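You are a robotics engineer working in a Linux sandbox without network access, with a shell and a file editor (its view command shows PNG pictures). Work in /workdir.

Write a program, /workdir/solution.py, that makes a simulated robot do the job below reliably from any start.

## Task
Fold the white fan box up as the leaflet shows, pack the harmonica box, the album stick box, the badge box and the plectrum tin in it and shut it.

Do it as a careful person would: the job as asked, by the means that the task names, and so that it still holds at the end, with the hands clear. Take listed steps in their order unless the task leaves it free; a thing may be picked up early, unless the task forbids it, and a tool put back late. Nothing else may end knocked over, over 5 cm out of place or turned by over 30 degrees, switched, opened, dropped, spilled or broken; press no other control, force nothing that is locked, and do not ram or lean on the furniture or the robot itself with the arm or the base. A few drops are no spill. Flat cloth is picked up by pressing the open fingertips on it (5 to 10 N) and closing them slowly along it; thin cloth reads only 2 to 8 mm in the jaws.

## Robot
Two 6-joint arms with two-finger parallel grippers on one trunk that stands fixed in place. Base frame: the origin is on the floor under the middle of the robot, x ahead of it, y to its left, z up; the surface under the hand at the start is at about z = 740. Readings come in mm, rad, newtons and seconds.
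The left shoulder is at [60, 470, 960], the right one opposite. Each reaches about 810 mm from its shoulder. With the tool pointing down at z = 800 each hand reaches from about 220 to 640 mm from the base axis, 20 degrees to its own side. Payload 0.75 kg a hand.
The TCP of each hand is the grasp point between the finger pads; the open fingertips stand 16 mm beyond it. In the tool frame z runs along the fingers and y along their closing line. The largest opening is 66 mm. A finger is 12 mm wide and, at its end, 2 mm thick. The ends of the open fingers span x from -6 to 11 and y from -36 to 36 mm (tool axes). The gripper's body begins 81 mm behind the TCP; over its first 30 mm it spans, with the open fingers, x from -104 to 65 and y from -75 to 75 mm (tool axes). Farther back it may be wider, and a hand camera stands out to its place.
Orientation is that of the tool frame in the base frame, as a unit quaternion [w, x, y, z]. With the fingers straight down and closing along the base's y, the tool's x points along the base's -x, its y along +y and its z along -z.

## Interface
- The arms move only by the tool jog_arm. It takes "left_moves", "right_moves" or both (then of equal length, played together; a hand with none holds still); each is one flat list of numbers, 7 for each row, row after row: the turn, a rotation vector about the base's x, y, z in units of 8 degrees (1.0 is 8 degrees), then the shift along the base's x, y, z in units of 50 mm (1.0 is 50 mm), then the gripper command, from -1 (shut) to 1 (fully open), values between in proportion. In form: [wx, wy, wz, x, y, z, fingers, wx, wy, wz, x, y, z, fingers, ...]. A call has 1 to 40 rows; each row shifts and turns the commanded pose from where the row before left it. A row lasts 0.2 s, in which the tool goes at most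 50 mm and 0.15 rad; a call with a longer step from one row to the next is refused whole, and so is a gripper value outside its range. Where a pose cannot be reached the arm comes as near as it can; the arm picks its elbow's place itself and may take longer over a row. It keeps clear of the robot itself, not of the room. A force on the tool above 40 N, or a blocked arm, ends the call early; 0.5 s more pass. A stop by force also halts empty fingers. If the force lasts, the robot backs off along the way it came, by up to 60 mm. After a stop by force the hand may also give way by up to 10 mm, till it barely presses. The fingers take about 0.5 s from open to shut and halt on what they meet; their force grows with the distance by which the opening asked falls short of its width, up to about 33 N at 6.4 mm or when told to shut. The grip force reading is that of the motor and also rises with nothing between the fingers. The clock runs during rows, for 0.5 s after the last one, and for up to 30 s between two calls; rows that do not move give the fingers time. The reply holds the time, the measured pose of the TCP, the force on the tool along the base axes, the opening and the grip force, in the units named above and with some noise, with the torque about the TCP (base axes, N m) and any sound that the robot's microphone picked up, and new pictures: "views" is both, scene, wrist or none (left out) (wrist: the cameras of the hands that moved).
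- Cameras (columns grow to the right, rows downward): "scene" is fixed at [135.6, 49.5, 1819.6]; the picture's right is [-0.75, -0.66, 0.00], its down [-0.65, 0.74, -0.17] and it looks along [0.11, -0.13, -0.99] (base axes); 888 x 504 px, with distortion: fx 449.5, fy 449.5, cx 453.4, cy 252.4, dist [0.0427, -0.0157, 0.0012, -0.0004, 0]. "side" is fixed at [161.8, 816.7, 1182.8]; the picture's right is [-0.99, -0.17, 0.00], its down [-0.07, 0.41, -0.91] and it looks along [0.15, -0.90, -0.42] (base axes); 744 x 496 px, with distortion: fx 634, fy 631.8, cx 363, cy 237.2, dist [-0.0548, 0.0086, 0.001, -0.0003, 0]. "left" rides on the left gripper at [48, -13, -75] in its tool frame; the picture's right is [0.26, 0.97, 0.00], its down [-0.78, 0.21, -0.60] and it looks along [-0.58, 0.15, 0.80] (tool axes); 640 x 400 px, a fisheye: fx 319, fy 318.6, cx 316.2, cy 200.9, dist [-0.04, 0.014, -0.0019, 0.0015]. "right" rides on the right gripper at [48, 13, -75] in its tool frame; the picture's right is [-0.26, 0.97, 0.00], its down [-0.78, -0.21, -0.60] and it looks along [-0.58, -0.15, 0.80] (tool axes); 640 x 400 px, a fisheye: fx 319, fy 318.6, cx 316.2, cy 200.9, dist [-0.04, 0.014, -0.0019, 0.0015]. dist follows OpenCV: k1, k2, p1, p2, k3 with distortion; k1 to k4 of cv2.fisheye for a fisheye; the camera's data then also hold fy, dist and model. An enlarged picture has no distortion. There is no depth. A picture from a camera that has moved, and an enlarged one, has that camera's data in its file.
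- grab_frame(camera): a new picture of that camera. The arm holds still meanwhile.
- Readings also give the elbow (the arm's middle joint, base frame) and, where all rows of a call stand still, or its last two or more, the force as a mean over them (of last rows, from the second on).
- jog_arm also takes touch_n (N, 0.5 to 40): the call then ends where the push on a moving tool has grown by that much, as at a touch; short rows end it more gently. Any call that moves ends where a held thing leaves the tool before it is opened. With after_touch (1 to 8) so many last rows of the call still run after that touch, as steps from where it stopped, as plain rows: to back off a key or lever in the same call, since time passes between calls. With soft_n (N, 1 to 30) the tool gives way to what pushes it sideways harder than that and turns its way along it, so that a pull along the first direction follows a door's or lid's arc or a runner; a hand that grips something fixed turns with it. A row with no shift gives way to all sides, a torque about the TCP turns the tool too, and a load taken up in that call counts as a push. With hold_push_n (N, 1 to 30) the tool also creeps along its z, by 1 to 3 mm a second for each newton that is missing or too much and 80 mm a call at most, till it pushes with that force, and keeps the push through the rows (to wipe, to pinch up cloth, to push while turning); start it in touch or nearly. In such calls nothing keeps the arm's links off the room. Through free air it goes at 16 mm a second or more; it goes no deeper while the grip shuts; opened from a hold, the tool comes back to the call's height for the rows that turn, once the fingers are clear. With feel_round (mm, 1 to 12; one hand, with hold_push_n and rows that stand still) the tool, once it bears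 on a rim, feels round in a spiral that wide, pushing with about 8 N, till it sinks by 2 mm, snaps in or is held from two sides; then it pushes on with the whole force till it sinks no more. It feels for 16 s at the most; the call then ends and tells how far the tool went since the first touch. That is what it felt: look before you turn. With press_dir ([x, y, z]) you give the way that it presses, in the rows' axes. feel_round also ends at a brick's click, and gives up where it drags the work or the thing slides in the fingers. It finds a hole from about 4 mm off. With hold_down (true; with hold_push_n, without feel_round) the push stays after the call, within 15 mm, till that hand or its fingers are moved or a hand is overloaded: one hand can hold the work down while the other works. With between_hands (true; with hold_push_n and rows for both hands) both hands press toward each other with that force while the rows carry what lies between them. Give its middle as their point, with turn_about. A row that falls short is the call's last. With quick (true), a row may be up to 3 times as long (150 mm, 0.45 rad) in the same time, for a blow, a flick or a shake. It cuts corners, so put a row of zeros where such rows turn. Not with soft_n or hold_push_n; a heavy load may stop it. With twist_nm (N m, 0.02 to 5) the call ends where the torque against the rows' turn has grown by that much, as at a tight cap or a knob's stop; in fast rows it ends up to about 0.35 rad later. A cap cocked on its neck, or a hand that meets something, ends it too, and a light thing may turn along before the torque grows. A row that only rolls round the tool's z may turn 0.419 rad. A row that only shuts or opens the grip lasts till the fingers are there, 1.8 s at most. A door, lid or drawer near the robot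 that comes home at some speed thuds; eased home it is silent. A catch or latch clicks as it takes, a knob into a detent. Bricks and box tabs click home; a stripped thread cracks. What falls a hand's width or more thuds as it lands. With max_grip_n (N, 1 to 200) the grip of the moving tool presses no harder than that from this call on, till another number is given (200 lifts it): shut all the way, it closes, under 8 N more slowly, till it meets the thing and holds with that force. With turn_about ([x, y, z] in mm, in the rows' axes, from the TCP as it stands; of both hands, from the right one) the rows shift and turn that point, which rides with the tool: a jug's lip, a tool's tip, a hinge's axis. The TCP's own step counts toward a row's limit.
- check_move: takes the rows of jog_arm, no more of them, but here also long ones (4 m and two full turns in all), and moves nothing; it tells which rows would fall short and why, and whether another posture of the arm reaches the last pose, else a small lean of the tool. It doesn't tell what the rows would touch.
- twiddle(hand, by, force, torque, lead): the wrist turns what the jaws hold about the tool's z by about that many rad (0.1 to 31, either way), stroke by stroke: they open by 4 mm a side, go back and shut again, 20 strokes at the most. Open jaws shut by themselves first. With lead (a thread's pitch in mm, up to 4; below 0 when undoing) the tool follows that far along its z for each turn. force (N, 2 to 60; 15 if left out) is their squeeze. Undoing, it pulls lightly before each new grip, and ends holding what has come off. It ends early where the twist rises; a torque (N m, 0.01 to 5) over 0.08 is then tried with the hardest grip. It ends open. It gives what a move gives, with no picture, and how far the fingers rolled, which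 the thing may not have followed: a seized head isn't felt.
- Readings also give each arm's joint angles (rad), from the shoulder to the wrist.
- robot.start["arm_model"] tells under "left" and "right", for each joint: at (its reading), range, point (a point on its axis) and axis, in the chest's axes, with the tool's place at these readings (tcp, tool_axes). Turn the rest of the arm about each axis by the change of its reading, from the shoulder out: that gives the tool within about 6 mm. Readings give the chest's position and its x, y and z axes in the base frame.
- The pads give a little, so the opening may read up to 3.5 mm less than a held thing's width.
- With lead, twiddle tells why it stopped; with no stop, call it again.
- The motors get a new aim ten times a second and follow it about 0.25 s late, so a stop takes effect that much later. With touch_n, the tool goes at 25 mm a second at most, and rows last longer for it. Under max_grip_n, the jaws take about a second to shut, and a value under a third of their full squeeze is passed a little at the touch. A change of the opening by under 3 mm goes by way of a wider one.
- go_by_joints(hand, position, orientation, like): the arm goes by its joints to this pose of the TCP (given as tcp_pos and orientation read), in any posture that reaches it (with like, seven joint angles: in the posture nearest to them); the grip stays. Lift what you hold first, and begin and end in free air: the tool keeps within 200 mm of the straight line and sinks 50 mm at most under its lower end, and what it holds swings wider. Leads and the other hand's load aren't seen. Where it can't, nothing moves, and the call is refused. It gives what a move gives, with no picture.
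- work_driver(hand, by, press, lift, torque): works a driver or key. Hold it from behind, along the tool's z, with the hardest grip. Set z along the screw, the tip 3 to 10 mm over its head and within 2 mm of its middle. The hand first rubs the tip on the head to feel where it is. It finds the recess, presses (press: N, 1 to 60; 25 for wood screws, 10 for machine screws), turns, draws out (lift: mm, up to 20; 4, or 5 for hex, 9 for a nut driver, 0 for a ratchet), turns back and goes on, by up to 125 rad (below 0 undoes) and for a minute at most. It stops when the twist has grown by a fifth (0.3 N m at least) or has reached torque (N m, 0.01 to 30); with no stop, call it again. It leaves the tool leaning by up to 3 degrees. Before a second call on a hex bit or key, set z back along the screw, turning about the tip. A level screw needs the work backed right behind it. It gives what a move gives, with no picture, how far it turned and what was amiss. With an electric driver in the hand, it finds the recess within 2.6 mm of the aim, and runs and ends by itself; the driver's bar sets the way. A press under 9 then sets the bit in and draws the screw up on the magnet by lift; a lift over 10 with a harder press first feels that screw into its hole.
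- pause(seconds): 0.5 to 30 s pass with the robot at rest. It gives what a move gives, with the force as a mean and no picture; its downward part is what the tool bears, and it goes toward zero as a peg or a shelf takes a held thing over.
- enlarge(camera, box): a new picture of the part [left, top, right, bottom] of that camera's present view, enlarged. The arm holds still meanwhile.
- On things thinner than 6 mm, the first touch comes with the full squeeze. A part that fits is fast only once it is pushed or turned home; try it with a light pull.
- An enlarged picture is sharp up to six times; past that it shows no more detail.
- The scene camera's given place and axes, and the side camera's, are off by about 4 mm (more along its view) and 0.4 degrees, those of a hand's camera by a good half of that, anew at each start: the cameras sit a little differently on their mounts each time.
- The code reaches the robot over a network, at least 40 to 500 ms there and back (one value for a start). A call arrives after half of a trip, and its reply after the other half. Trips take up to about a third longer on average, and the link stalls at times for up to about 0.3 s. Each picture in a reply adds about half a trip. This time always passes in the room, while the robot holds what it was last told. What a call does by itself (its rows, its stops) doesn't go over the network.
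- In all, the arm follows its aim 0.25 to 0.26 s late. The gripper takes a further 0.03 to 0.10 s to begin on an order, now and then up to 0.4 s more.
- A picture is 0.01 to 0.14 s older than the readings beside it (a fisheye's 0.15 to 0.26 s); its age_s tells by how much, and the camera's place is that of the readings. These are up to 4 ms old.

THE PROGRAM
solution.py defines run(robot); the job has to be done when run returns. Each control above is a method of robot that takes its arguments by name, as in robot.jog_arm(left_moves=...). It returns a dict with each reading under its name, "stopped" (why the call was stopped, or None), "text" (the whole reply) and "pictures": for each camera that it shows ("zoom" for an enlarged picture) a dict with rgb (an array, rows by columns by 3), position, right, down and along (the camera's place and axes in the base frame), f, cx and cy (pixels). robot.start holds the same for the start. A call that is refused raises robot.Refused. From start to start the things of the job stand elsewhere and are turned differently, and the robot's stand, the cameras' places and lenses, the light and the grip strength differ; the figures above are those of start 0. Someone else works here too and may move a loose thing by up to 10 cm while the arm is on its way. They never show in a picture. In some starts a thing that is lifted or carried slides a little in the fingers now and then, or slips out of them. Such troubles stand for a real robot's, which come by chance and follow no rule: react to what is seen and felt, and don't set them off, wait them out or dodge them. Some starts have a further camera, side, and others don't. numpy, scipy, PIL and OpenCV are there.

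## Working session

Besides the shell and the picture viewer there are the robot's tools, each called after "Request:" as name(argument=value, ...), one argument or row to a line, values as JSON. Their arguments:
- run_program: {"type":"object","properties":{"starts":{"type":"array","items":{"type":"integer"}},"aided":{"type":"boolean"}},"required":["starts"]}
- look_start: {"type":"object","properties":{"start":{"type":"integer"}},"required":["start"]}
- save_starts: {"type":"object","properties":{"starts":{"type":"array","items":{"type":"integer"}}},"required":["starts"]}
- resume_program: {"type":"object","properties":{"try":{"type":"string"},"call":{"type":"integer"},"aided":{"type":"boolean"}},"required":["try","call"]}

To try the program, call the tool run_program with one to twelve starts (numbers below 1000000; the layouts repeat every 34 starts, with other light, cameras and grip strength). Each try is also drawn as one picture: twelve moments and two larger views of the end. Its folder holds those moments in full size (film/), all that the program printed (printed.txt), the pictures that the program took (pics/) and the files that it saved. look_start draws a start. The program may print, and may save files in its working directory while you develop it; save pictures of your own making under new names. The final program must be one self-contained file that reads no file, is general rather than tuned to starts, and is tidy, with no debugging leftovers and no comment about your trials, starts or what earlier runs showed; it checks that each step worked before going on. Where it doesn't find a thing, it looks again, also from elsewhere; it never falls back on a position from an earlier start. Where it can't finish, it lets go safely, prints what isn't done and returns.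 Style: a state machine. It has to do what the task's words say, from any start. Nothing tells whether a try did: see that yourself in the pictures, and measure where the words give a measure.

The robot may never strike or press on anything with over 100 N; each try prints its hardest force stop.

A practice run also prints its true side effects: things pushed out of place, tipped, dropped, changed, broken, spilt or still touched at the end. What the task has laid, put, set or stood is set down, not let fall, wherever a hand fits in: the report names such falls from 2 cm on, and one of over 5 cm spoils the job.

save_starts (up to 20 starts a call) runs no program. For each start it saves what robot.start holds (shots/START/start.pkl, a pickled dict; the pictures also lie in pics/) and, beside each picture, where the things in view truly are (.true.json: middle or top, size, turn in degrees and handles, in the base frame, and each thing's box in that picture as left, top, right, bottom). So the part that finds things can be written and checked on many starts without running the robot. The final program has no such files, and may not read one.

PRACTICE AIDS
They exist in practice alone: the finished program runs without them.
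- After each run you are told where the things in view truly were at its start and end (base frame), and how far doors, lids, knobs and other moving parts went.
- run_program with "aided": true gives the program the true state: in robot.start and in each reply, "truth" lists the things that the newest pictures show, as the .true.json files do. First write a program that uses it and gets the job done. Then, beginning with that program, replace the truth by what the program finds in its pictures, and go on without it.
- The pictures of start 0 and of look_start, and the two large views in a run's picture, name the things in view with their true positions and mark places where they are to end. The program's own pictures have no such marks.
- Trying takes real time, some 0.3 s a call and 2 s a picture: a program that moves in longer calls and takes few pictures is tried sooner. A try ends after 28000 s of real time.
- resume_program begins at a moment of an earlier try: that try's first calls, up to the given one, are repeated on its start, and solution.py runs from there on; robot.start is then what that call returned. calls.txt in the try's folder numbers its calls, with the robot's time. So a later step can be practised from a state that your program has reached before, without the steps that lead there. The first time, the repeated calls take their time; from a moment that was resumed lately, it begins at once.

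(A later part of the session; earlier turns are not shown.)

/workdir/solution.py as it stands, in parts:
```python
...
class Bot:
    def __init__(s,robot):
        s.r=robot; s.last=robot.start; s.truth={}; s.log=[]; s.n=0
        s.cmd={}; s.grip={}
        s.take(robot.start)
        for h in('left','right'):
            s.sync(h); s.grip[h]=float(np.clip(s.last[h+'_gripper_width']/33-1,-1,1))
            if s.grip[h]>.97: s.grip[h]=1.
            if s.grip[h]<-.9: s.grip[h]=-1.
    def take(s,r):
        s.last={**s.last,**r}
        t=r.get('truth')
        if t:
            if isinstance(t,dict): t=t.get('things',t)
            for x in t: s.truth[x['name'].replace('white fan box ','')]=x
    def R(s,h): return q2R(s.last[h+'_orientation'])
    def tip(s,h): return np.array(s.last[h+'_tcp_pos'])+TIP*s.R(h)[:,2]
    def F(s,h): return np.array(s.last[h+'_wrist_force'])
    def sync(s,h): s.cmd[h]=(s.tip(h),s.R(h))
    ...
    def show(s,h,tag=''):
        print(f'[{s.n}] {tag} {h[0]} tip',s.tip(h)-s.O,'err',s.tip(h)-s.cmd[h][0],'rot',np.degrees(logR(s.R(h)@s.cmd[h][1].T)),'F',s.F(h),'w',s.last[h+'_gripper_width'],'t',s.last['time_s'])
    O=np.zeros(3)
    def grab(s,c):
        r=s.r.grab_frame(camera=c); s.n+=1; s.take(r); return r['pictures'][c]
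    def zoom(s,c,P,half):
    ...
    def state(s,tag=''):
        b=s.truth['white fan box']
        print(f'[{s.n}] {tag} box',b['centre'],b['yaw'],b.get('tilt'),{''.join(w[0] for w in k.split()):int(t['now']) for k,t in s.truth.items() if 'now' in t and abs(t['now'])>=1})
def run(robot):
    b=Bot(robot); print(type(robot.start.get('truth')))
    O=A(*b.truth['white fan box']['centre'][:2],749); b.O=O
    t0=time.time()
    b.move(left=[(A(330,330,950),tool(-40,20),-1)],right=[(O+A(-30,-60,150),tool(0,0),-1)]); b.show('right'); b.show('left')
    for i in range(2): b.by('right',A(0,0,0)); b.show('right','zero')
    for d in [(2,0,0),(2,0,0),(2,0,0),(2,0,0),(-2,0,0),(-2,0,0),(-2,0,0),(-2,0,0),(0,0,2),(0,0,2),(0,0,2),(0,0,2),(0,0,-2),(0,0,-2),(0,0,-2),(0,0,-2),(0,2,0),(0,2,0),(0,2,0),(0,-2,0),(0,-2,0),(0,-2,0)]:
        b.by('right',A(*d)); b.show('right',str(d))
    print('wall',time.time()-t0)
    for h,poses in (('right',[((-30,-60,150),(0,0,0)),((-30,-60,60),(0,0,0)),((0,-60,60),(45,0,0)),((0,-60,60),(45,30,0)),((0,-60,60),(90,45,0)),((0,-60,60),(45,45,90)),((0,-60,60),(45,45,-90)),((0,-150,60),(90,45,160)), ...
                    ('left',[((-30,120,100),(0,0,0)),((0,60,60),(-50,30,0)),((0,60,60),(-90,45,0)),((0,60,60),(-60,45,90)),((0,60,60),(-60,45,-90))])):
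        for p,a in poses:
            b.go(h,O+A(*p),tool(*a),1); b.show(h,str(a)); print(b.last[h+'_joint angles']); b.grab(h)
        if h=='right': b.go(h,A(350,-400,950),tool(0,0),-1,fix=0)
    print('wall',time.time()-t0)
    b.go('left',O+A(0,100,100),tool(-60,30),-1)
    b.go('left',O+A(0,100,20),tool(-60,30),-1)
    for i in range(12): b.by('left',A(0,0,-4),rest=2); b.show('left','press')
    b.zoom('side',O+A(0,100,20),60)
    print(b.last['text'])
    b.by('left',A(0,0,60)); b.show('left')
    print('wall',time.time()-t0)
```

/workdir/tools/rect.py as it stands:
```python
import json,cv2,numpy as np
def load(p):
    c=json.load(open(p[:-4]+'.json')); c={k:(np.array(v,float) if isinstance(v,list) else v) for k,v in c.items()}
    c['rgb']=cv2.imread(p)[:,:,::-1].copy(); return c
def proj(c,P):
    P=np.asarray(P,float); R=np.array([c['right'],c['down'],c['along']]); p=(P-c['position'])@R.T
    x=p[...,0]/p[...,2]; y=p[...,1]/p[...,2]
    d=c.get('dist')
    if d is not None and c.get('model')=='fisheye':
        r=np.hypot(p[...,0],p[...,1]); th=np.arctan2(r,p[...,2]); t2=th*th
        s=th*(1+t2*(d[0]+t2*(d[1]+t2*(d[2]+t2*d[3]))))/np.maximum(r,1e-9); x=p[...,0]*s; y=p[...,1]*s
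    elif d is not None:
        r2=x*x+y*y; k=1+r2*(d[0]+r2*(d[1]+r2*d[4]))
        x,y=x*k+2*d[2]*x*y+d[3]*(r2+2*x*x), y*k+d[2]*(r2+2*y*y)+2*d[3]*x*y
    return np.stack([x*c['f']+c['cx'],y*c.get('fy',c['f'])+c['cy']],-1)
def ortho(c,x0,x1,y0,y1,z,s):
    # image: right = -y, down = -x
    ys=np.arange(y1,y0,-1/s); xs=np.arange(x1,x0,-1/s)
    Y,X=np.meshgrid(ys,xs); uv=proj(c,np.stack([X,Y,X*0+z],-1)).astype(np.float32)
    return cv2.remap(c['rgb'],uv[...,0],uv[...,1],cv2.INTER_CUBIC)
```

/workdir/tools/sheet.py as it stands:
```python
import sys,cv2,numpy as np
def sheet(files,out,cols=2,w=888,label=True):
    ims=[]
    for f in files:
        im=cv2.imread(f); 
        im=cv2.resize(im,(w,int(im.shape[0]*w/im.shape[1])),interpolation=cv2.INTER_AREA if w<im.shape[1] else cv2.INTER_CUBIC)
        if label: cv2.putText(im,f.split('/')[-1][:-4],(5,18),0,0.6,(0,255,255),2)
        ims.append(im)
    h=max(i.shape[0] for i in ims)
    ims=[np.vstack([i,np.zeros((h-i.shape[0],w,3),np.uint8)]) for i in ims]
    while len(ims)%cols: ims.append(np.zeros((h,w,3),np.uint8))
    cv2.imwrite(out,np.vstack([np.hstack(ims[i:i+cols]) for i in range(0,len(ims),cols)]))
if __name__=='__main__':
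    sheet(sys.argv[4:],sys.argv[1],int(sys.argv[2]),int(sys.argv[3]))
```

```bash
cd /workdir
cat > dev/lib1.py <<'E'
import numpy as np, cv2, time, pickle
from scipy.spatial.transform import Rotation as Rot
np.set_printoptions(precision=1,suppress=True,linewidth=160)
A=lambda *v: np.array(v,float)
def unit(v): v=np.asarray(v,float); return v/np.linalg.norm(v)
def rv(v):
    a=np.linalg.norm(v)
    if a<1e-12: return np.eye(3)
    x,y,z=np.asarray(v)/a; K=np.array([[0,-z,y],[z,0,-x],[-y,x,0]])
    return np.eye(3)+np.sin(a)*K+(1-np.cos(a))*K@K
def logR(R): return Rot.from_matrix(R).as_rotvec()
def q2R(q): return Rot.from_quat([q[1],q[2],q[3],q[0]]).as_matrix()
def R2q(R): q=Rot.from_matrix(R).as_quat(); return [float(q[3]),float(q[0]),float(q[1]),float(q[2])]
def tool(az,tilt,roll=0):
    a,t,r=np.radians([az,tilt,roll])
    return rv([0,0,a])@rv([0,-t,0])@np.diag([-1.,1,-1])@rv([0,0,r])
TIP=16.0
JI=[0,1,3,4,5,6]
class Kin:
    def __init__(s,m,chest):
        s.at=np.array(m['at'])[JI]; s.ax=np.array([unit(m['axis'][i]) for i in JI]); s.pt=np.array(m['point'])[JI]+chest
        s.R0=Rot.from_matrix(np.array(m['tool_axes']).T).as_matrix(); s.p0=np.array(m['tcp'])+chest+TIP*s.R0[:,2]; s.lim=np.array(m['range'])[JI]
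    def fk(s,q,full=False):
        R=np.eye(3); t=np.zeros(3); ax=np.empty((6,3)); pt=np.empty((6,3))
        for i in range(6):
            ax[i]=R@s.ax[i]; pt[i]=R@s.pt[i]+t
            r=rv(s.ax[i]*(q[i]-s.at[i])); t=t+R@(s.pt[i]-r@s.pt[i]); R=R@r
        p=R@s.p0+t
        return (p,R@s.R0,np.vstack([np.cross(ax,p-pt).T,ax.T]),pt) if full else (p,R@s.R0)
    def ik(s,p,R,q,n=30):
        q=np.array(q,float); W=A(1,1,1,200,200,200)
        for i in range(n):
            p1,R1,J,_=s.fk(q,True); e=np.r_[p-p1,logR(R@R1.T)]*W
            if np.linalg.norm(e)<.02: break
            J=J*W[:,None]; d=np.linalg.solve(J.T@J+9*np.eye(6),J.T@e); q=np.clip(q+d*min(1,.4/abs(d).max()),s.lim[:,0],s.lim[:,1])
        return q,np.linalg.norm(e)
class Bot:
    O=np.zeros(3)
    def __init__(s,robot,dq):
        s.r=robot; s.last=robot.start; s.truth={}; s.log=[]; s.n=0
        s.cmd={}; s.grip={}; s.qc={}; s.rd={}; s.dq={h:np.radians(v) for h,v in dq.items()}
        s.take(robot.start)
        try: st=pickle.load(open('/workdir/shots/0/start.pkl','rb'))
        except Exception as e: st=robot.start
        s.cams=st['pictures']
        am=robot.start.get('arm_model') or st['arm_model']
        s.kin={h:Kin(am[h],A(0,0,960)) for h in('left','right')}
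        for h in('left','right'):
            s.sync(h); s.grip[h]=float(np.clip(s.last[h+'_gripper_width']/33-1,-1,1))
            if s.grip[h]>.97: s.grip[h]=1.
            if s.grip[h]<-.9: s.grip[h]=-1.
    def take(s,r):
        s.last={**s.last,**r}
        for x in r.get('truth') or []: s.truth[x['name'].replace('white fan box ','')]=x
    def q(s,h):
        R=q2R(s.last[h+'_orientation']); q=np.array(s.last[h+'_joint angles'])[JI]
        return s.kin[h].ik(np.array(s.last[h+'_tcp_pos'])+TIP*R[:,2],R,q,2)[0]
    def pose(s,h): return s.kin[h].fk(s.q(h)+s.dq[h])
    def tip(s,h): return s.pose(h)[0]
    def F(s,h): return np.array(s.last[h+'_wrist_force'])
    def sync(s,h): s.cmd[h]=s.pose(h); s.qc[h]=s.q(h); s.rd[h]=s.kin[h].fk(s.qc[h])
    def rows(s,h,way,v,w):
        p,R=s.cmd[h]; g=s.grip[h]; out=[]; q=s.qc[h]+s.dq[h]
        for x in way:
            p1=p if x[0] is None else np.asarray(x[0],float); R1=R if len(x)<2 or x[1] is None else x[1]; g1=g if len(x)<3 or x[2] is None else x[2]
            vv=x[3] if len(x)>3 else v
            d=logR(R1@R.T); n=max(1,int(np.ceil(max(np.linalg.norm(p1-p)/vv,np.linalg.norm(d)/w)-1e-6)))
            for i in range(1,n+1):
                pp,RR=p+(p1-p)*i/n,rv(d*i/n)@R; q,e=s.kin[h].ik(pp,RR,q)
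                if e>2: print('  IK',h,pp-s.O,round(e,1),q)
                out.append((pp,RR,g+(g1-g)*i/n,q-s.dq[h]))
            p,R,g=p1,R1,g1
        return out
    def move(s,left=None,right=None,v=35,w=.125,rest=0,views=None,**kw):
        P={h:s.rows(h,x,v,w) for h,x in(('left',left),('right',right)) if x}
        n=max(len(x) for x in P.values())+rest
        for h in P: P[h]+= [P[h][-1]]*(n-len(P[h]))
        for i in range(0,n,40):
            a={}
            for h in P:
                p,R=s.rd[h]; m=[]
                for pp,RR,g,q in P[h][i:i+40]:
                    p1,R1=s.kin[h].fk(q)
                    m+=[*(logR(R1@R.T)/np.radians(8)),*((p1-TIP*R1[:,2]-p+TIP*R[:,2])/50),g]; p,R=p1,R1
                s.cmd[h]=(pp,RR); s.rd[h]=(p,R); s.qc[h]=q; s.grip[h]=g; a[h+'_moves']=[float(x) for x in m]
            if views and i+40>=n: a['views']=views
            r=s.r.jog_arm(**a,**kw); s.n+=1; s.take(r)
            s.log.append(dict(n=s.n,r={k:v for k,v in r.items() if k not in('pictures','truth')},qc={h:s.qc[h].copy() for h in s.qc},path={h:np.array([x[3] for x in P[h][i:i+40]]) for h in P}))
            snd=[l for l in r['text'].split('\n') if 'sound' in l.lower() or 'heard' in l.lower()]
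            if snd: print('  ',snd)
            if r['stopped']:
                print('  STOP',r['stopped'])
                for h in P: s.sync(h)
                break
        return r
    def go(s,h,p,R=None,g=None,fix=1,**kw):
        R=s.cmd[h][1] if R is None else R
        r=s.move(**{h:[(p,R,g)]},**kw)
        for i in range(fix):
            s.sync(h); r=s.move(**{h:[(p,R,g)]},v=10)
        return r
    def by(s,h,d,g=None,**kw): return s.move(**{h:[(s.cmd[h][0]+np.asarray(d,float),None,g)]},**kw)
    def show(s,h,tag=''):
        p,R=s.pose(h)
        print(f'[{s.n}] {tag} {h[0]} tip',p-s.O,'err',p-s.cmd[h][0],'F',s.F(h),'w',s.last[h+'_gripper_width'],'t',s.last['time_s'])
    def grab(s,c):
        r=s.r.grab_frame(camera=c); s.n+=1; s.take(r); return r['pictures'][c]
    def zoom(s,c,P,half):
        cam=s.cams[c]
        R=np.array([cam['right'],cam['down'],cam['along']]); p=R@(np.asarray(P)-cam['position'])
        u,v=p[0]/p[2]*cam['f']+cam['cx'],p[1]/p[2]*cam['f']+cam['cy']; k=half/p[2]*cam['f']; H,W=cam['rgb'].shape[:2]
        r=s.r.enlarge(camera=c,box=[int(max(0,u-k*W/H)),int(max(0,v-k)),int(min(W,u+k*W/H)),int(min(H,v+k))]); s.n+=1; s.take(r); return r['pictures']['zoom']
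    def state(s,tag=''):
        b=s.truth['white fan box']
        print(f'[{s.n}] {tag} box',np.array(b['centre'])-s.O,b['yaw'],b.get('tilt'),{''.join(w[0] for w in k.split()):int(t['now']) for k,t in s.truth.items() if 'now' in t and abs(t['now'])>=1})
    def save(s): pickle.dump(s.log,open('log.pkl','wb'))
DQ0={'right':[-1.09,.62,-.95,1.3,2.34,-2.52],'left':[-1.01,-.33,.5,2.67,.22,.17]}
E
cat > dev/e2.py <<'E'
def run(robot):
    b=Bot(robot,DQ0); print(list(robot.start.keys()))
    O=A(*b.truth['white fan box']['centre'][:2],749); b.O=O
    rng=np.random.default_rng(0)
    for i in range(12):
        k=1 if i%2 else .15
        if i%2==0 and i: pl=pl+rng.uniform(-12,12,3); pr=pr+rng.uniform(-12,12,3); Rl=rv(rng.uniform(-.08,.08,3))@Rl; Rr=rv(rng.uniform(-.08,.08,3))@Rr
        else:
            pl=A(400,130,880)+rng.uniform(-70,70,3); pr=A(400,-220,880)+rng.uniform(-70,70,3); Rl=rv(rng.uniform(-.3,.3,3))@tool(-40,5); Rr=rv(rng.uniform(-.3,.3,3))@tool(30,0)
        b.move(left=[(pl,Rl,-1)],right=[(pr,Rr,-1)],rest=3)
    b.move(left=[(O+A(0,60,40),tool(-80,35),-1)],right=[(O+A(-160,-20,40),tool(10,30,0),-1)])
    b.sync('left'); b.sync('right')
    b.move(left=[(O+A(0,60,10),tool(-80,35),-1)],right=[(O+A(-152,-20,10),tool(10,30,0),-1)],v=10); b.show('left'); b.show('right')
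    b.move(left=[(O+A(-5,67,-25),None)],right=[(O+A(-152,-20,-4),None)],v=6,rest=2); b.show('left'); b.show('right')
    for i in range(4): b.by('right',A(5,0,0),rest=2); b.show('right','in')
    b.zoom('side',O+A(-130,-20,10),50); b.state()
    for i in range(5): b.by('right',A(1,0,5),rest=2); b.show('right','up')
    b.zoom('side',O+A(-130,-20,10),50); b.state()
    b.save()
E
cat dev/lib1.py dev/e2.py > solution.py
```

```text
(no output)
```

Request:
run_program(
  starts=[0],
  aided=true,
)

```text
start 0: the program ran to its end; ended at 41 s after 26 calls; force stops 0; side effects: none; picture: runs/005_start0/film.png
truly, at the start (base frame, mm): white fan box middle [412.0, -129.0, 750.0], turned 0.0 degrees; harmonica box middle [359.0, 318.0, 760.0], turned 108.0 degrees; white fan box inside top [412.0, -127.0, 752.0], turned 0.0 degrees; album stick box middle [311.0, -363.0, 758.0], turned -176.0 degrees; badge box middle [394.0, -443.0, 758.0], turned -158.0 degrees; plectrum tin middle [282.0, 212.0, 758.0], turned -55.0 degrees; white fan box left lid wing middle [308.0, 64.0, 750.0], turned to 0.0 degrees (shut 90.0, open 0.0); white fan box lid middle [412.0, 61.0, 750.0], turned to 0.0 degrees (shut 90.0, open 0.0); white fan box left back ear middle [298.0, -32.0, 750.0], turned to 0.0 degrees (shut 90.0, open 0.0); white fan box back wall middle [412.0, -31.0, 750.0], turned to -0.0 degrees (shut 90.0, open 0.0); packing project board middle [397.0, -70.0, 744.0], turned -90.0 degrees; white fan box lid flap middle [412.0, 148.0, 750.0], turned to 0.0 degrees (shut 90.0, open 0.0); white fan box left side middle [297.0, -129.0, 750.0], turned to 0.0 degrees (shut 90.0, open 0.0); white fan box right lid wing middle [516.0, 64.0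, 750.0], turned to 0.0 degrees (shut 90.0, open 0.0); white fan box right back ear middle [526.0, -32.0, 750.0], turned to 0.0 degrees (shut 90.0, open 0.0); white fan box right side middle [527.0, -129.0, 750.0], turned to 0.0 degrees (shut 90.0, open 0.0)
truly, at the end (base frame, mm): white fan box middle [412.0, -129.0, 750.0], turned 0.0 degrees; harmonica box middle [359.0, 318.0, 760.0], turned 108.0 degrees; white fan box inside top [412.0, -127.0, 752.0], turned 0.0 degrees; album stick box middle [311.0, -363.0, 758.0], turned -176.0 degrees; badge box middle [394.0, -443.0, 758.0], turned -158.0 degrees; plectrum tin middle [282.0, 212.0, 758.0], turned -55.0 degrees; white fan box back wall middle [412.0, -31.0, 750.0], turned to -0.0 degrees (shut 90.0, open 0.0); packing project board middle [397.0, -70.0, 744.0], turned -90.0 degrees; white fan box left side middle [297.0, -129.0, 750.0], turned to 0.0 degrees (shut 90.0, open 0.0); white fan box left front ear middle [297.0, -226.0, 750.0], turned to -0.0 degrees (shut 90.0, open 0.0); white fan box left back ear middle [298.0, -32.0, 750.0], turned to 0.0 degrees (shut 90.0, open 0.0); white fan box lid middle [412.0, 61.0, 750.0], turned to 0.0 degrees (shut 90.0, open 0.0); white fan box right back ear middle [526.0, -32.0, 750.0], turned to 0.0 degrees (shut 90.0, open 0.0); white fan box right side middle [527.0, -129.0, 750.0], turned to 0.0 degrees (shut 90.0, open 0.0); white fan box left lid wing middle [308.0, 64.0, 750.0], turned to 0.0 degrees (shut 90.0, open 0.0); white fan box right lid wing middle [516.0, 64.0, 750.0], turned to 0.0 degrees (shut 90.0, open 0.0)
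truly, parts that move: white fan box left lid wing turns from 90 (shut) to 0 (open) degrees: 0 at the start, 0 to 0 on the way, 0 at the end; white fan box lid turns from 90 (shut) to 0 (open) degrees: 0 at the start, 0 to 0 on the way, 0 at the end; white fan box left back ear turns from 90 (shut) to 0 (open) degrees: 0 at the start, 0 to 0 on the way, 0 at the end; white fan box back wall turns from 90 (shut) to 0 (open) degrees: -0 at the start, -0 to -0 on the way, -0 at the end; white fan box lid flap turns from 90 (shut) to 0 (open) degrees: 0 at the start, 0 to 0 on the way, 0 at the end; white fan box left side turns from 90 (shut) to 0 (open) degrees: 0 at the start, 0 to 0 on the way, 0 at the end; white fan box right lid wing turns from 90 (shut) to 0 (open) degrees: 0 at the start, 0 to 0 on the way, 0 at the end; white fan box right back ear turns from 90 (shut) to 0 (open) degrees: 0 at the start, 0 to 0 on the way, 0 at the end
['stopped', 'text', 'time_s', 'left_tcp_pos', 'left_orientation', 'left_wrist_force', 'left_ft_torque', 'left_gripper_width', 'left_grasp_force', 'left_joint angles', 'left_elbow', 'right_tcp_pos', 'right_orientation', 'right_wrist_force', 'right_ft_torque', 'right_gripper_width', 'right_grasp_force', 'right_joint angles', 'right_elbow', 'chest position', 'chest axes', 'truth', 'pictures', 'arm_model']
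[14]  l tip [-1.  64.8 30.1] err [-1.   4.8 20.1] F [-3.2  3.6  1.1] w 0.0 t 28.0
[14]  r tip [-159.1  -21.2   40.7] err [-7.1 -1.2 30.7] F [0.  0.2 1.3] w 0.1 t 28.0
[15]  l tip [-0.7 63.  27.7] err [ 4.3 -4.  52.7] F [-1.5  1.2  0.8] w 0.0 t 28.9
[15]  r tip [-159.1  -21.2   40.4] err [-7.1 -1.2 44.4] F [-0.9  0.   0.9] w 0.1 t 28.9
[16] in r tip [-156.7  -22.    38.5] err [-9.7 -2.  42.5] F [-1.3 -0.4  0.7] w 0.1 t 30.1
[17] in r tip [-153.5  -22.7   38.1] err [-11.5  -2.7  42.1] F [-1.2 -2.5  1.8] w 0.1 t 31.4
[18] in r tip [-148.7  -22.2   37.9] err [-11.7  -2.2  41.9] F [-1.7 -1.6  0.4] w 0.1 t 32.7
[19] in r tip [-142.6  -23.    37.2] err [-10.6  -3.   41.2] F [-0.8 -1.4  1. ] w 0.1 t 34.0
[20]  box [0. 0. 1.] 0.0 0 {}
[21] up r tip [-143.1  -25.6   36.7] err [-12.1  -5.6  35.7] F [-0.7  0.4 -2. ] w 0.1 t 35.5
[22] up r tip [-142.5  -26.    40.7] err [-12.5  -6.   34.7] F [-0.4  1.1 -3.1] w 0.1 t 36.8
[23] up r tip [-141.2  -25.5   45.6] err [-12.2  -5.5  34.6] F [ 0.  -0.4 -3.4] w 0.1 t 38.1
[24] up r tip [-140.3  -25.6   50. ] err [-12.3  -5.6  34. ] F [-0.6 -0.8 -2. ] w 0.1 t 39.4
[25] up r tip [-139.1  -25.7   55.4] err [-12.1  -5.7  34.4] F [-0.1  0.6 -1.7] w 0.1 t 40.7
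[26]  box [0. 0. 1.] 0.0 0 {}
```

```bash
cd /workdir; python3 - <<'E'
import pickle
L=pickle.load(open('runs/005_start0/log.pkl','rb'))
for l in L[11:16]:
    print(l['n'],[k for k in l['r'] if not k.startswith(('left','right'))]); print('   ',[x for x in l['r']['text'].split('\n') if not x.startswith(('left_','right_','chest','truth'))][:8])
E
python3 tools/sheet.py /tmp/a.png 2 700 runs/005_start0/pics/*zoom.png $(ls runs/005_start0/film/* | tail -2); ls runs/005_start0/film
```

```text
12 ['stopped', 'text', 'time_s', 'chest position', 'chest axes']
    ['time_s: 24.6', "left joints allow a turn about the tool's z of: [3.142, -2.793]", "right joints allow a turn about the tool's z of: [2.618, -3.316]"]
13 ['stopped', 'text', 'time_s', 'chest position', 'chest axes']
    ['time_s: 27.1', "left joints allow a turn about the tool's z of: [2.094, -3.84]", "right joints allow a turn about the tool's z of: [0.698, -0.349]"]
14 ['stopped', 'text', 'time_s', 'chest position', 'chest axes']
    ['time_s: 28.0', "right hand out of reach, approached as far as the arm can: row 1 (row 1: the arm would meet the robot's body; short by 4.0 mm and 0.0 rad)", "left joints allow a turn about the tool's z of: [2.094, -3.84]", "right joints allow a turn about the tool's z of: [0.524, 0.0]"]
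15 ['stopped', 'text', 'time_s', 'chest position', 'chest axes']
    ['time_s: 28.9', "right hand out of reach, approached as far as the arm can: row 1 (row 1: the arm would meet the robot's body; short by 4.0 mm and 0.0 rad)", "left joints allow a turn about the tool's z of: [2.094, -3.84]", "right joints allow a turn about the tool's z of: [0.524, 0.0]"]
16 ['stopped', 'text', 'time_s', 'chest position', 'chest axes']
    ['time_s: 30.1', "right joints allow a turn about the tool's z of: [0.524, 0.0]"]
00_0s.png
01_5s.png
02_5s.png
03_11s.png
04_17s.png
05_22s.png
06_22s.png
07_28s.png
08_34s.png
09_39s.png
10_39s.png
11_41s.png
```

View /workdir/runs/005_start0/film.png

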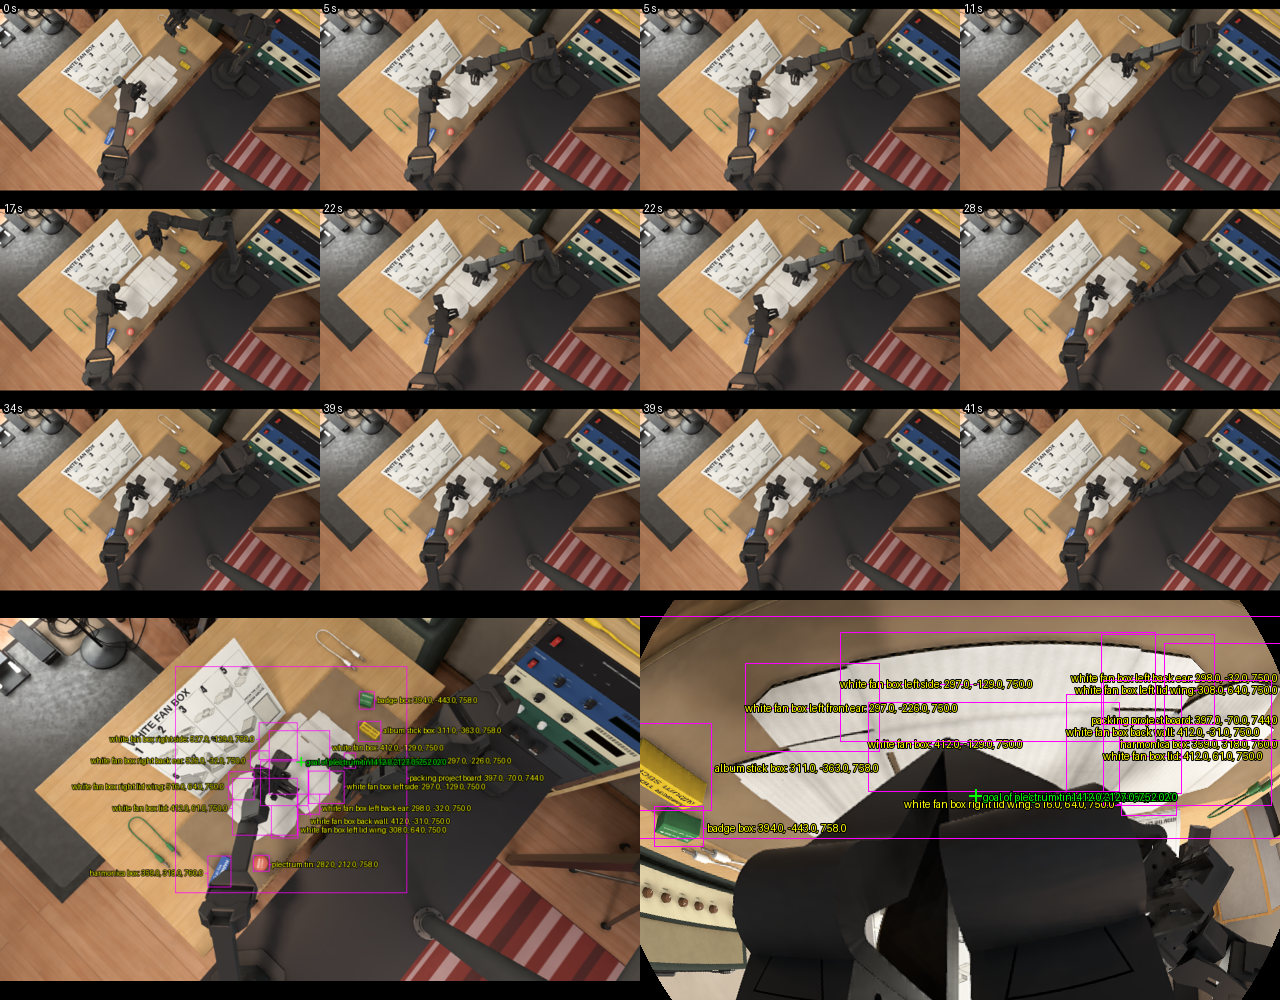

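```bash
cd /workdir; cat > /tmp/id.py <<'E'
import sys; sys.path.insert(0,'/workdir/tools')
exec(open('/workdir/dev/lib1.py').read())
from rect import load
np.set_printoptions(precision=2)
def ray(c,u,v):
    K=np.array([[c['f'],0,c['cx']],[0,c['fy'],c['cy']],[0,0,1]]); x,y=cv2.undistortPoints(np.array([[[u,v]]],float),K,c['dist'])[0,0]
    return unit(x*c['right']+y*c['down']+c['along'])
s=load('shots/0/pics/000_scene.png'); d=load('shots/0/pics/000_side.png')
def tri(a,b):
    r1,r2=ray(s,*a),ray(d,*b); t=np.linalg.lstsq(np.c_[r1,-r2],d['position']-s['position'],rcond=None)[0]; return s['position']+t[0]*r1,d['position']+t[1]*r2
print('platform corner',tri((628,109),(465,118)))
print('leaflet',tri((326,28),(143,60)),tri((397,131),(235,203)),tri((278,250),(120,325)))
print('table corner',tri((617,93),(447,141)))
S=pickle.load(open('shots/0/start.pkl','rb')); L=pickle.load(open('runs/005_start0/log.pkl','rb'))
for h in('left','right'):
    k=Kin(S['arm_model'][h],A(0,0,960)); E=[];T=[];D=[];G=[]
    for l in L[:12]:
        r=l['r']; R=q2R(r[h+'_orientation']); q=k.ik(np.array(r[h+'_tcp_pos'])+16*R[:,2],R,np.array(r[h+'_joint angles'])[JI],2)[0]
        p,R,J,pt=k.fk(q,True); F=np.array(r[h+'_wrist_force']); M=np.array(r[h+'_ft_torque'])+np.cross(-.016*R[:,2],F)
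        tau=J[:3].T@F/1000+J[3:].T@M; pa=l['path'][h]; dd=pa[-4]-(pa[-5] if len(pa)>4 else prev); prev=pa[-1]
        E.append(q-l['qc'][h]);T.append(tau);D.append(dd)
        print((q-l['qc'][h])*1000,tau,np.round(dd*1000).astype(int))
    E,T=np.array(E),np.array(T)
    print([np.polyfit(T[:,i],E[:,i]*1000,1) for i in range(6)])
E
python3 /tmp/id.py; python3 -c "import mujoco" ; python3 -c "import numba"; which gcc g++ cc
```

```text
platform corner (array([ 165.82, -601.26,  832.99]), array([ 169.4 , -601.27,  833.11]))
leaflet (array([ 717.99, -227.77, 1002.63]), array([ 725.98, -224.2 , 1007.11])) (array([ 570.87, -228.08,  744.06]), array([ 580.03, -225.69,  747.16])) (array([581.14, 187.99, 737.9 ]), array([585.77, 189.63, 740.02]))
table corner (array([ 215.42, -665.44,  759.82]), array([ 208.76, -665.52,  759.38]))
[ -5.65 -14.39   1.66  22.89   9.22 -11.62] [ 0.47 -0.75 -0.52  0.15 -0.06  0.  ] [0 0 0 0 0 0]
[-2.07 25.28 -3.52 23.3  23.57 -7.82] [ 0.32  0.78  0.33  0.11 -0.05  0.03] [0 0 0 0 0 0]
[-11.78   4.89 -11.5   26.27  27.75 -11.66] [0.32 0.93 1.59 0.05 1.02 0.  ] [  9  22 -82 -27  71 -41]
[ -5.28  13.01 -21.76  31.09  21.64 -32.85] [-0.06 -0.08 -1.17 -0.09 -0.79 -0.03] [0 0 0 0 0 0]
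[-16.16  13.47 -25.02  33.76  25.25 -32.22] [-0.22 -0.05 -1.05 -0.13 -0.65  0.01] [ 12 -84 102 -27 -75  22]
[ -1.39 -13.04  13.35  22.46  10.75  -8.71] [ 0.12  0.36  1.16 -0.15  0.69  0.01] [0 0 0 0 0 0]
[-10.84  -2.54   6.    24.33   7.88 -18.99] [ 0.3  -0.31 -0.58  0.15 -0.34 -0.05] [  9 -11   8 -66  22  90]
[-16.01  24.25 -17.77  25.45  30.39  -5.32] [-0.27  0.79  0.7  -0.06  0.08  0.02] [0 0 0 0 0 0]
[-11.42  16.88 -23.23  24.4   31.51  -1.58] [0.1  0.84 0.85 0.1  0.19 0.05] [ -4   8 -25  -3  99 -46]
[-11.89   5.11 -11.34  20.34  12.08 -27.7 ] [-0.18 -0.02 -1.19 -0.12 -0.79 -0.02] [0 0 0 0 0 0]
[ -8.19   2.12   7.87  16.54   0.54 -20.23] [-0.08  0.63  0.43  0.04 -0.08 -0.02] [ 48  -4 -24 -74  53   8]
[ -6.21 -15.1   10.31  30.77   4.35 -16.02] [-0.19  0.25  1.16  0.09  0.8   0.04] [ -27   99 -124  -17   21  -71]
[array([ 8.7 , -9.36]), array([13.92,  1.07]), array([ 4.6, -6.9]), array([-7.96, 25.23]), array([-0.07, 17.08]), array([223.44, -17.37])]
[ -0.25 -16.74  10.77  -5.34  -9.83  14.08] [-0.18 -0.46 -0.7   0.06 -0.22  0.03] [ 47  38  24  51 -79 -20]
[ -6.28 -14.74  23.96   3.73 -11.55   5.36] [-0.31  0.43  1.16 -0.03  0.63  0.04] [ 30  55 -50 -68  43 -19]
[  6.24 -14.73  27.51  -3.16 -10.99   3.66] [-0.24  0.16  0.86 -0.07  0.53  0.02] [-27  16 -45  27   5  -6]
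[ 3.54  2.73  9.49  6.92 -2.22 -0.29] [ 0.28 -0.24 -1.19  0.13 -0.58  0.02] [ -46  -39  107   91 -153 -120]
[ -8.72   2.01  10.94  15.82  -1.07 -24.53] [-0.37  0.04 -1.13 -0.07 -0.63 -0.01] [  38   -5   71   -4 -140   99]
[ -3.22 -15.06  22.33  11.71 -12.59   0.81] [-0.2   0.17  0.78  0.04  0.48  0.08] [  2  48 -97 -47 133 -39]
[-12.77  -0.27  14.93  14.77  -2.73  -1.35] [-0.1   0.43  0.79  0.09  0.32  0.05] [ 10 -14 -19  -3  31 -41]
[-4.1  -9.91 22.23 11.28 -4.07  5.2 ] [-0.08  0.19  0.9  -0.14  0.59  0.05] [-60  46 -55  84  46 -61]
[-4.36 -6.32 17.92 15.32 -1.75  3.06] [ 0.2  -0.01  0.87  0.06  0.68  0.06] [  0  37 -43 -14  12 -67]
[  0.54 -20.25  20.62  -3.77 -12.08  -1.08] [ 0.08  0.02  0.1  -0.01  0.05 -0.05] [ 66  37  -4 -20   8 161]
[  4.82 -21.29  29.73  -1.16 -10.56   1.74] [-0.06  0.61  1.17 -0.05  0.5   0.01] [ -4  27 -14 -18  22  -3]
[  4.47   8.49  24.27  -1.87 -14.04   8.93] [-0.24  0.81  0.45 -0.15 -0.09  0.05] [-37 -27 -36  57  10 -59]
[array([ 6.39, -1.03]), array([ 4.62, -9.67]), array([ 6.47, 17.37]), array([21.56,  5.61]), array([-2.67, -7.29]), array([109.08,  -1.85])]Traceback (most recent call last):
  File "<string>", line 1, in <module>
    import numba
ModuleNotFoundError: No module named 'numba'
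which: no gcc in (/usr/local/sbin:/usr/local/bin:/usr/sbin:/usr/bin:/sbin:/bin)
which: no g++ in (/usr/local/sbin:/usr/local/bin:/usr/sbin:/usr/bin:/sbin:/bin)
which: no cc in (/usr/local/sbin:/usr/local/bin:/usr/sbin:/usr/bin:/sbin:/bin)
```

```bash
cd /workdir; python3 -c "import mujoco; print(mujoco.__version__)"; python3 -c "import matplotlib; print(matplotlib.__version__)"
python3 - <<'E'
import re
s=open('dev/lib1.py').read()
s=s.replace("""        try: st=pickle.load(open('/workdir/shots/0/start.pkl','rb'))
        except Exception as e: st=robot.start
        s.cams=st['pictures']
        am=robot.start.get('arm_model') or st['arm_model']
""","""        s.cams=CAMS0; am=AM0
""")
s=s.replace("""if 'sound' in l.lower() or 'heard' in l.lower()]""","""if not l.startswith(('left_','right_','chest','time_s','truth','left joints','right joints'))]""")
import pickle
S=pickle.load(open('shots/0/start.pkl','rb'))
s=s.replace("cam['rgb'].shape[:2]","cam['shape']")
C={k:{**{a:(p[a].tolist() if hasattr(p[a],'tolist') else p[a]) for a in('position','right','down','along','f','cx','cy')},'shape':p['rgb'].shape[:2]} for k,p in S['pictures'].items() if k in('scene','side')}
s+='CAMS0='+repr(C)+'\nAM0='+repr(S['arm_model'])+'\n'
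open('dev/lib1.py','w').write(s)
E
cat > dev/e3.py <<'E'
def run(robot):
    b=Bot(robot,DQ0)
    O=A(*b.truth['white fan box']['centre'][:2],749); b.O=O
    Rl=tool(-90,40); Rr=tool(90,0)
    b.move(left=[(O+A(0,100,40),Rl,-1)],right=[(O+A(-153,-45,40),Rr,-1)])
    b.sync('left'); b.sync('right')
    b.move(left=[(O+A(0,100,10),None)],right=[(O+A(-153,-45,10),None)],v=10); b.show('left'); b.show('right')
    b.move(left=[(O+A(-6,109,-25),None)],right=[(O+A(-153,-45,-4),None)],v=6,rest=2); b.show('left'); b.show('right')
    for i in range(5): b.by('right',A(5,0,0),rest=2); b.show('right','in')
    b.zoom('side',O+A(-130,-45,10),50); b.state()
    for i in range(5): b.by('right',A(1,0,6),rest=2); b.show('right','up')
    b.zoom('side',O+A(-130,-45,10),50); b.state()
    b.save()
E
cat dev/lib1.py dev/e3.py > solution.py
```

```text
3.10.0
Traceback (most recent call last):
  File "<string>", line 1, in <module>
    import matplotlib; print(matplotlib.__version__)
    ^^^^^^^^^^^^^^^^^
ModuleNotFoundError: No module named 'matplotlib'
```

Request:
run_program(
  starts=[0],
  aided=true,
)

```text
start 0: the program ran to its end; ended at 21 s after 15 calls; force stops 0; side effects: fan box back is still touched; picture: runs/006_start0/film.png
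truly, at the start (base frame, mm): white fan box middle [412.0, -129.0, 750.0], turned 0.0 degrees; harmonica box middle [359.0, 318.0, 760.0], turned 108.0 degrees; white fan box inside top [412.0, -127.0, 752.0], turned 0.0 degrees; album stick box middle [311.0, -363.0, 758.0], turned -176.0 degrees; badge box middle [394.0, -443.0, 758.0], turned -158.0 degrees; plectrum tin middle [282.0, 212.0, 758.0], turned -55.0 degrees; white fan box left lid wing middle [308.0, 64.0, 750.0], turned to 0.0 degrees (shut 90.0, open 0.0); white fan box lid middle [412.0, 61.0, 750.0], turned to 0.0 degrees (shut 90.0, open 0.0); white fan box left back ear middle [298.0, -32.0, 750.0], turned to 0.0 degrees (shut 90.0, open 0.0); white fan box back wall middle [412.0, -31.0, 750.0], turned to -0.0 degrees (shut 90.0, open 0.0); packing project board middle [397.0, -70.0, 744.0], turned -90.0 degrees; white fan box lid flap middle [412.0, 148.0, 750.0], turned to 0.0 degrees (shut 90.0, open 0.0); white fan box left side middle [297.0, -129.0, 750.0], turned to 0.0 degrees (shut 90.0, open 0.0); white fan box right lid wing middle [516.0, 64.0, 750.0], turned to 0.0 degrees (shut 90.0, open 0.0); white fan box right back ear middle [526.0, -32.0, 750.0], turned to 0.0 degrees (shut 90.0, open 0.0); white fan box right side middle [527.0, -129.0, 750.0], turned to 0.0 degrees (shut 90.0, open 0.0)
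truly, at the end (base frame, mm): white fan box middle [417.0, -133.0, 750.0], turned 1.0 degrees; harmonica box middle [359.0, 318.0, 760.0], turned 108.0 degrees; white fan box inside top [417.0, -132.0, 752.0], turned 1.0 degrees; album stick box middle [311.0, -363.0, 758.0], turned -176.0 degrees; badge box middle [394.0, -443.0, 758.0], turned -158.0 degrees; plectrum tin middle [282.0, 212.0, 758.0], turned -55.0 degrees; white fan box back wall middle [416.0, -36.0, 750.0], turned to -0.0 degrees (shut 90.0, open 0.0); packing project board middle [397.0, -70.0, 744.0], turned -90.0 degrees; white fan box left side middle [303.0, -134.0, 751.0], turned to 0.2 degrees (shut 90.0, open 0.0); white fan box left front ear middle [304.0, -232.0, 751.0], turned to 0.0 degrees (shut 90.0, open 0.0); white fan box lid middle [415.0, 56.0, 751.0], turned to 0.4 degrees (shut 90.0, open 0.0); white fan box right back ear middle [531.0, -35.0, 750.0], turned to 0.0 degrees (shut 90.0, open 0.0); white fan box left back ear middle [302.0, -38.0, 751.0], turned to 0.0 degrees (shut 90.0, open 0.0); white fan box right lid wing middle [519.0, 60.0, 751.0], turned to 0.0 degrees (shut 90.0, open 0.0); white fan box left lid wing middle [311.0, 58.0, 751.0], turned to 0.0 degrees (shut 90.0, open 0.0); white fan box front wall middle [418.0, -231.0, 750.0], turned to -0.0 degrees (shut 90.0, open 0.0)
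truly, parts that move: white fan box left lid wing turns from 90 (shut) to 0 (open) degrees: 0 at the start, 0 to 0 on the way, 0 at the end; white fan box lid turns from 90 (shut) to 0 (open) degrees: 0 at the start, 0 to 0.4 on the way, 0.4 at the end; white fan box left back ear turns from 90 (shut) to 0 (open) degrees: 0 at the start, 0 to 0 on the way, 0 at the end; white fan box back wall turns from 90 (shut) to 0 (open) degrees: -0 at the start, -0 to -0 on the way, -0 at the end; white fan box lid flap turns from 90 (shut) to 0 (open) degrees: 0 at the start, 0 to 0 on the way, 0 at the end; white fan box left side turns from 90 (shut) to 0 (open) degrees: 0 at the start, 0 to 0.2 on the way, 0.2 at the end; white fan box right lid wing turns from 90 (shut) to 0 (open) degrees: 0 at the start, 0 to 0 on the way, 0 at the end; white fan box right back ear turns from 90 (shut) to 0 (open) degrees: 0 at the start, 0 to 0 on the way, 0 at the end
[2]  l tip [-2.1 99.4  9.4] err [-2.1 -0.6 -0.6] F [-2.9  2.4  1. ] w 0.1 t 5.0
[2]  r tip [-152.7  -45.2   10.2] err [ 0.3 -0.2  0.2] F [ 0.7 -0.5  1.3] w 0.0 t 5.0
[3]  l tip [ 2.3 94.4  8.8] err [  8.3 -14.6  33.8] F [-3.5  4.7 20.6] w 0.1 t 7.4
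[3]  r tip [-152.4  -45.2   -0.4] err [ 0.6 -0.2  3.6] F [-1.4 -4.6 13.7] w 0.0 t 7.4
[4] in r tip [-152.3  -45.4   -0.4] err [-4.3 -0.4  3.6] F [-3.8 -5.8 14. ] w 0.0 t 8.8
[5] in r tip [-150.2  -43.7   -0.7] err [-7.2  1.3  3.3] F [-5.5 -4.4 14.4] w 0.0 t 10.1
[6] in r tip [-146.8  -42.1   -0.7] err [-8.8  2.9  3.3] F [-5.5 -3.1 12.5] w 0.0 t 11.4
[7] in r tip [-142.2  -40.4   -0.6] err [-9.2  4.6  3.4] F [-4.4 -1.7 12.5] w 0.0 t 12.7
[8] in r tip [-140.5  -39.9   -0.7] err [-12.5   5.1   3.3] F [-8.5 -4.1 14.8] w 0.0 t 14.0
[9]  box [ 3. -4.  1.] 0.0 0 {}
[10] up r tip [-139.1  -40.7   -0.6] err [-12.1   4.3  -2.6] F [-5.6 -0.9  0.8] w 0.0 t 15.6
[11] up r tip [-137.4  -44.6    0.2] err [-11.4   0.4  -7.8] F [-2.2  0.4 -1.6] w 0.0 t 16.9
[12] up r tip [-133.3  -47.7    4.6] err [-8.3 -2.7 -9.4] F [ 0.3  0.9 -3.5] w 0.0 t 18.2
[13] up r tip [-131.7  -47.4   10.9] err [-7.7 -2.4 -9.1] F [-0.4  0.7 -1.6] w 0.0 t 19.5
[14] up r tip [-131.5  -47.2   15.8] err [ -8.5  -2.2 -10.2] F [ 0.2 -0.8 -2.7] w 0.0 t 20.8
[15]  box [ 5. -4.  1.] 1.0 0 {}
```

```bash
cd /workdir; python3 tools/sheet.py /tmp/a.png 2 744 runs/006_start0/pics/*zoom.png
```

```text
(no output)
```

View /tmp/a.png

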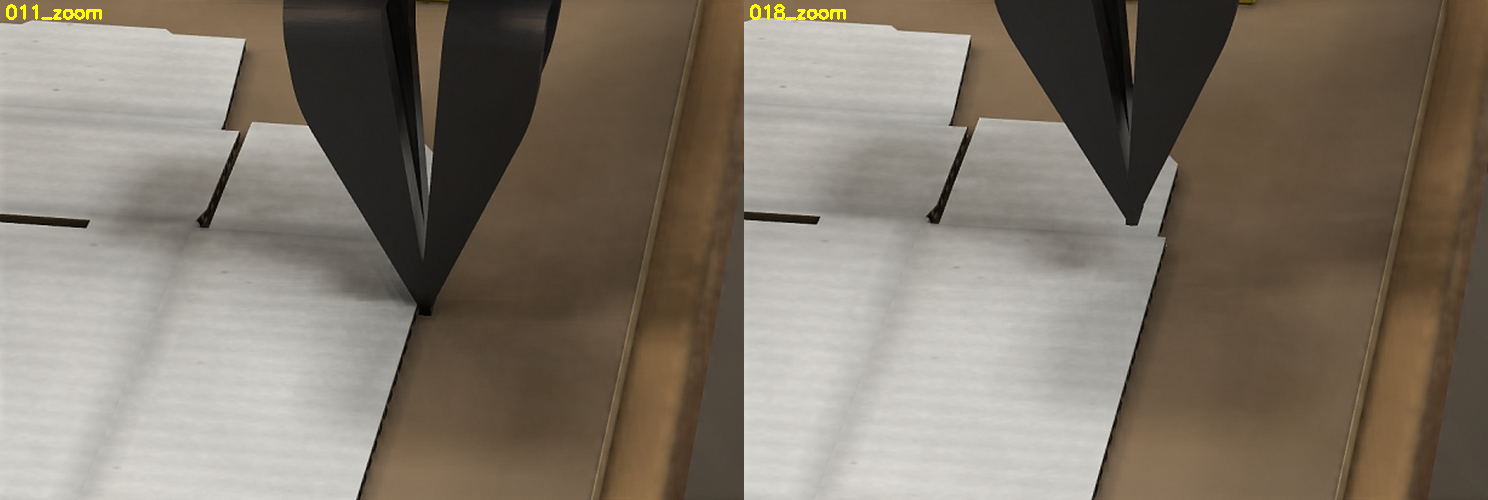

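```bash
cd /workdir; cat >> dev/lib1.py <<'E'
def anchor(b,h,p,R):
    q,e=b.kin[h].ik(p,R,b.qc[h]+b.dq[h],60); q=q-b.dq[h]; p1,R1=b.kin[h].fk(q)
    r=b.r.go_by_joints(hand=h,position=[float(x) for x in p1-TIP*R1[:,2]],orientation=R2q(R1),like=[float(x) for x in np.insert(q,2,0)]); b.take(r); b.n+=1
    b.log.append(dict(n=b.n,r={k:v for k,v in r.items() if k not in('pictures','truth')},qc={**{k:v.copy() for k,v in b.qc.items()},h:q},path={h:np.array([b.qc[h],q])}))
    b.cmd[h]=(p,R); b.qc[h]=q; b.rd[h]=(p1,R1)
E
cat > dev/e4.py <<'E'
def run(robot):
    b=Bot(robot,DQ0)
    O=A(*b.truth['white fan box']['centre'][:2],749); b.O=O
    rng=np.random.default_rng(1)
    anchor(b,'left',A(380,120,880),tool(-40,0)); anchor(b,'right',A(400,-260,900),tool(30,0))
    for i in range(28):
        if i%4: pl=pl+rng.uniform(-15,15,3); pr=pr+rng.uniform(-15,15,3); Rl=rv(rng.uniform(-.05,.05,3))@Rl; Rr=rv(rng.uniform(-.05,.05,3))@Rr; v=[10,5,15][i%3]
        else:
            pl=A(400,120,860)+rng.uniform(-1,1,3)*A(90,70,30); pr=A(400,-220,860)+rng.uniform(-1,1,3)*A(90,70,30); Rl=rv(rng.uniform(-.2,.2,3))@tool(-70,15); Rr=rv(rng.uniform(-.2,.2,3))@tool(70,10); v=35
        b.move(left=[(pl,Rl,-1)],right=[(pr,Rr,-1)],v=v)
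    Rl=tool(-90,40); Rr=rv([0,-.14,0])@tool(90,0); f=Rr[:,1]*33*np.sign(Rr[0,1])
    b.move(left=[(O+A(0,70,40),Rl,-1)],right=[(O+A(-153,-45,40)+f,Rr,1)])
    b.move(left=[(O+A(0,70,10),None)],right=[(O+A(-153,-45,10)+f,None)],v=10); b.show('left'); b.show('right')
    b.move(left=[(O+A(-16,88,-30),None)],right=[(O+A(-153,-45,-3)+f,None)],v=6,rest=2); b.show('left'); b.show('right')
    for i in range(3): b.by('right',A(9,0,0),rest=2); b.show('right','in')
    b.zoom('side',O+A(-130,-45,10),50); b.state()
    for i in range(5): b.by('right',A(1,0,6),rest=2); b.show('right','up')
    b.zoom('side',O+A(-130,-45,10),50); b.state()
    b.save()
E
cat dev/lib1.py dev/e4.py > solution.py
```

```text
(no output)
```

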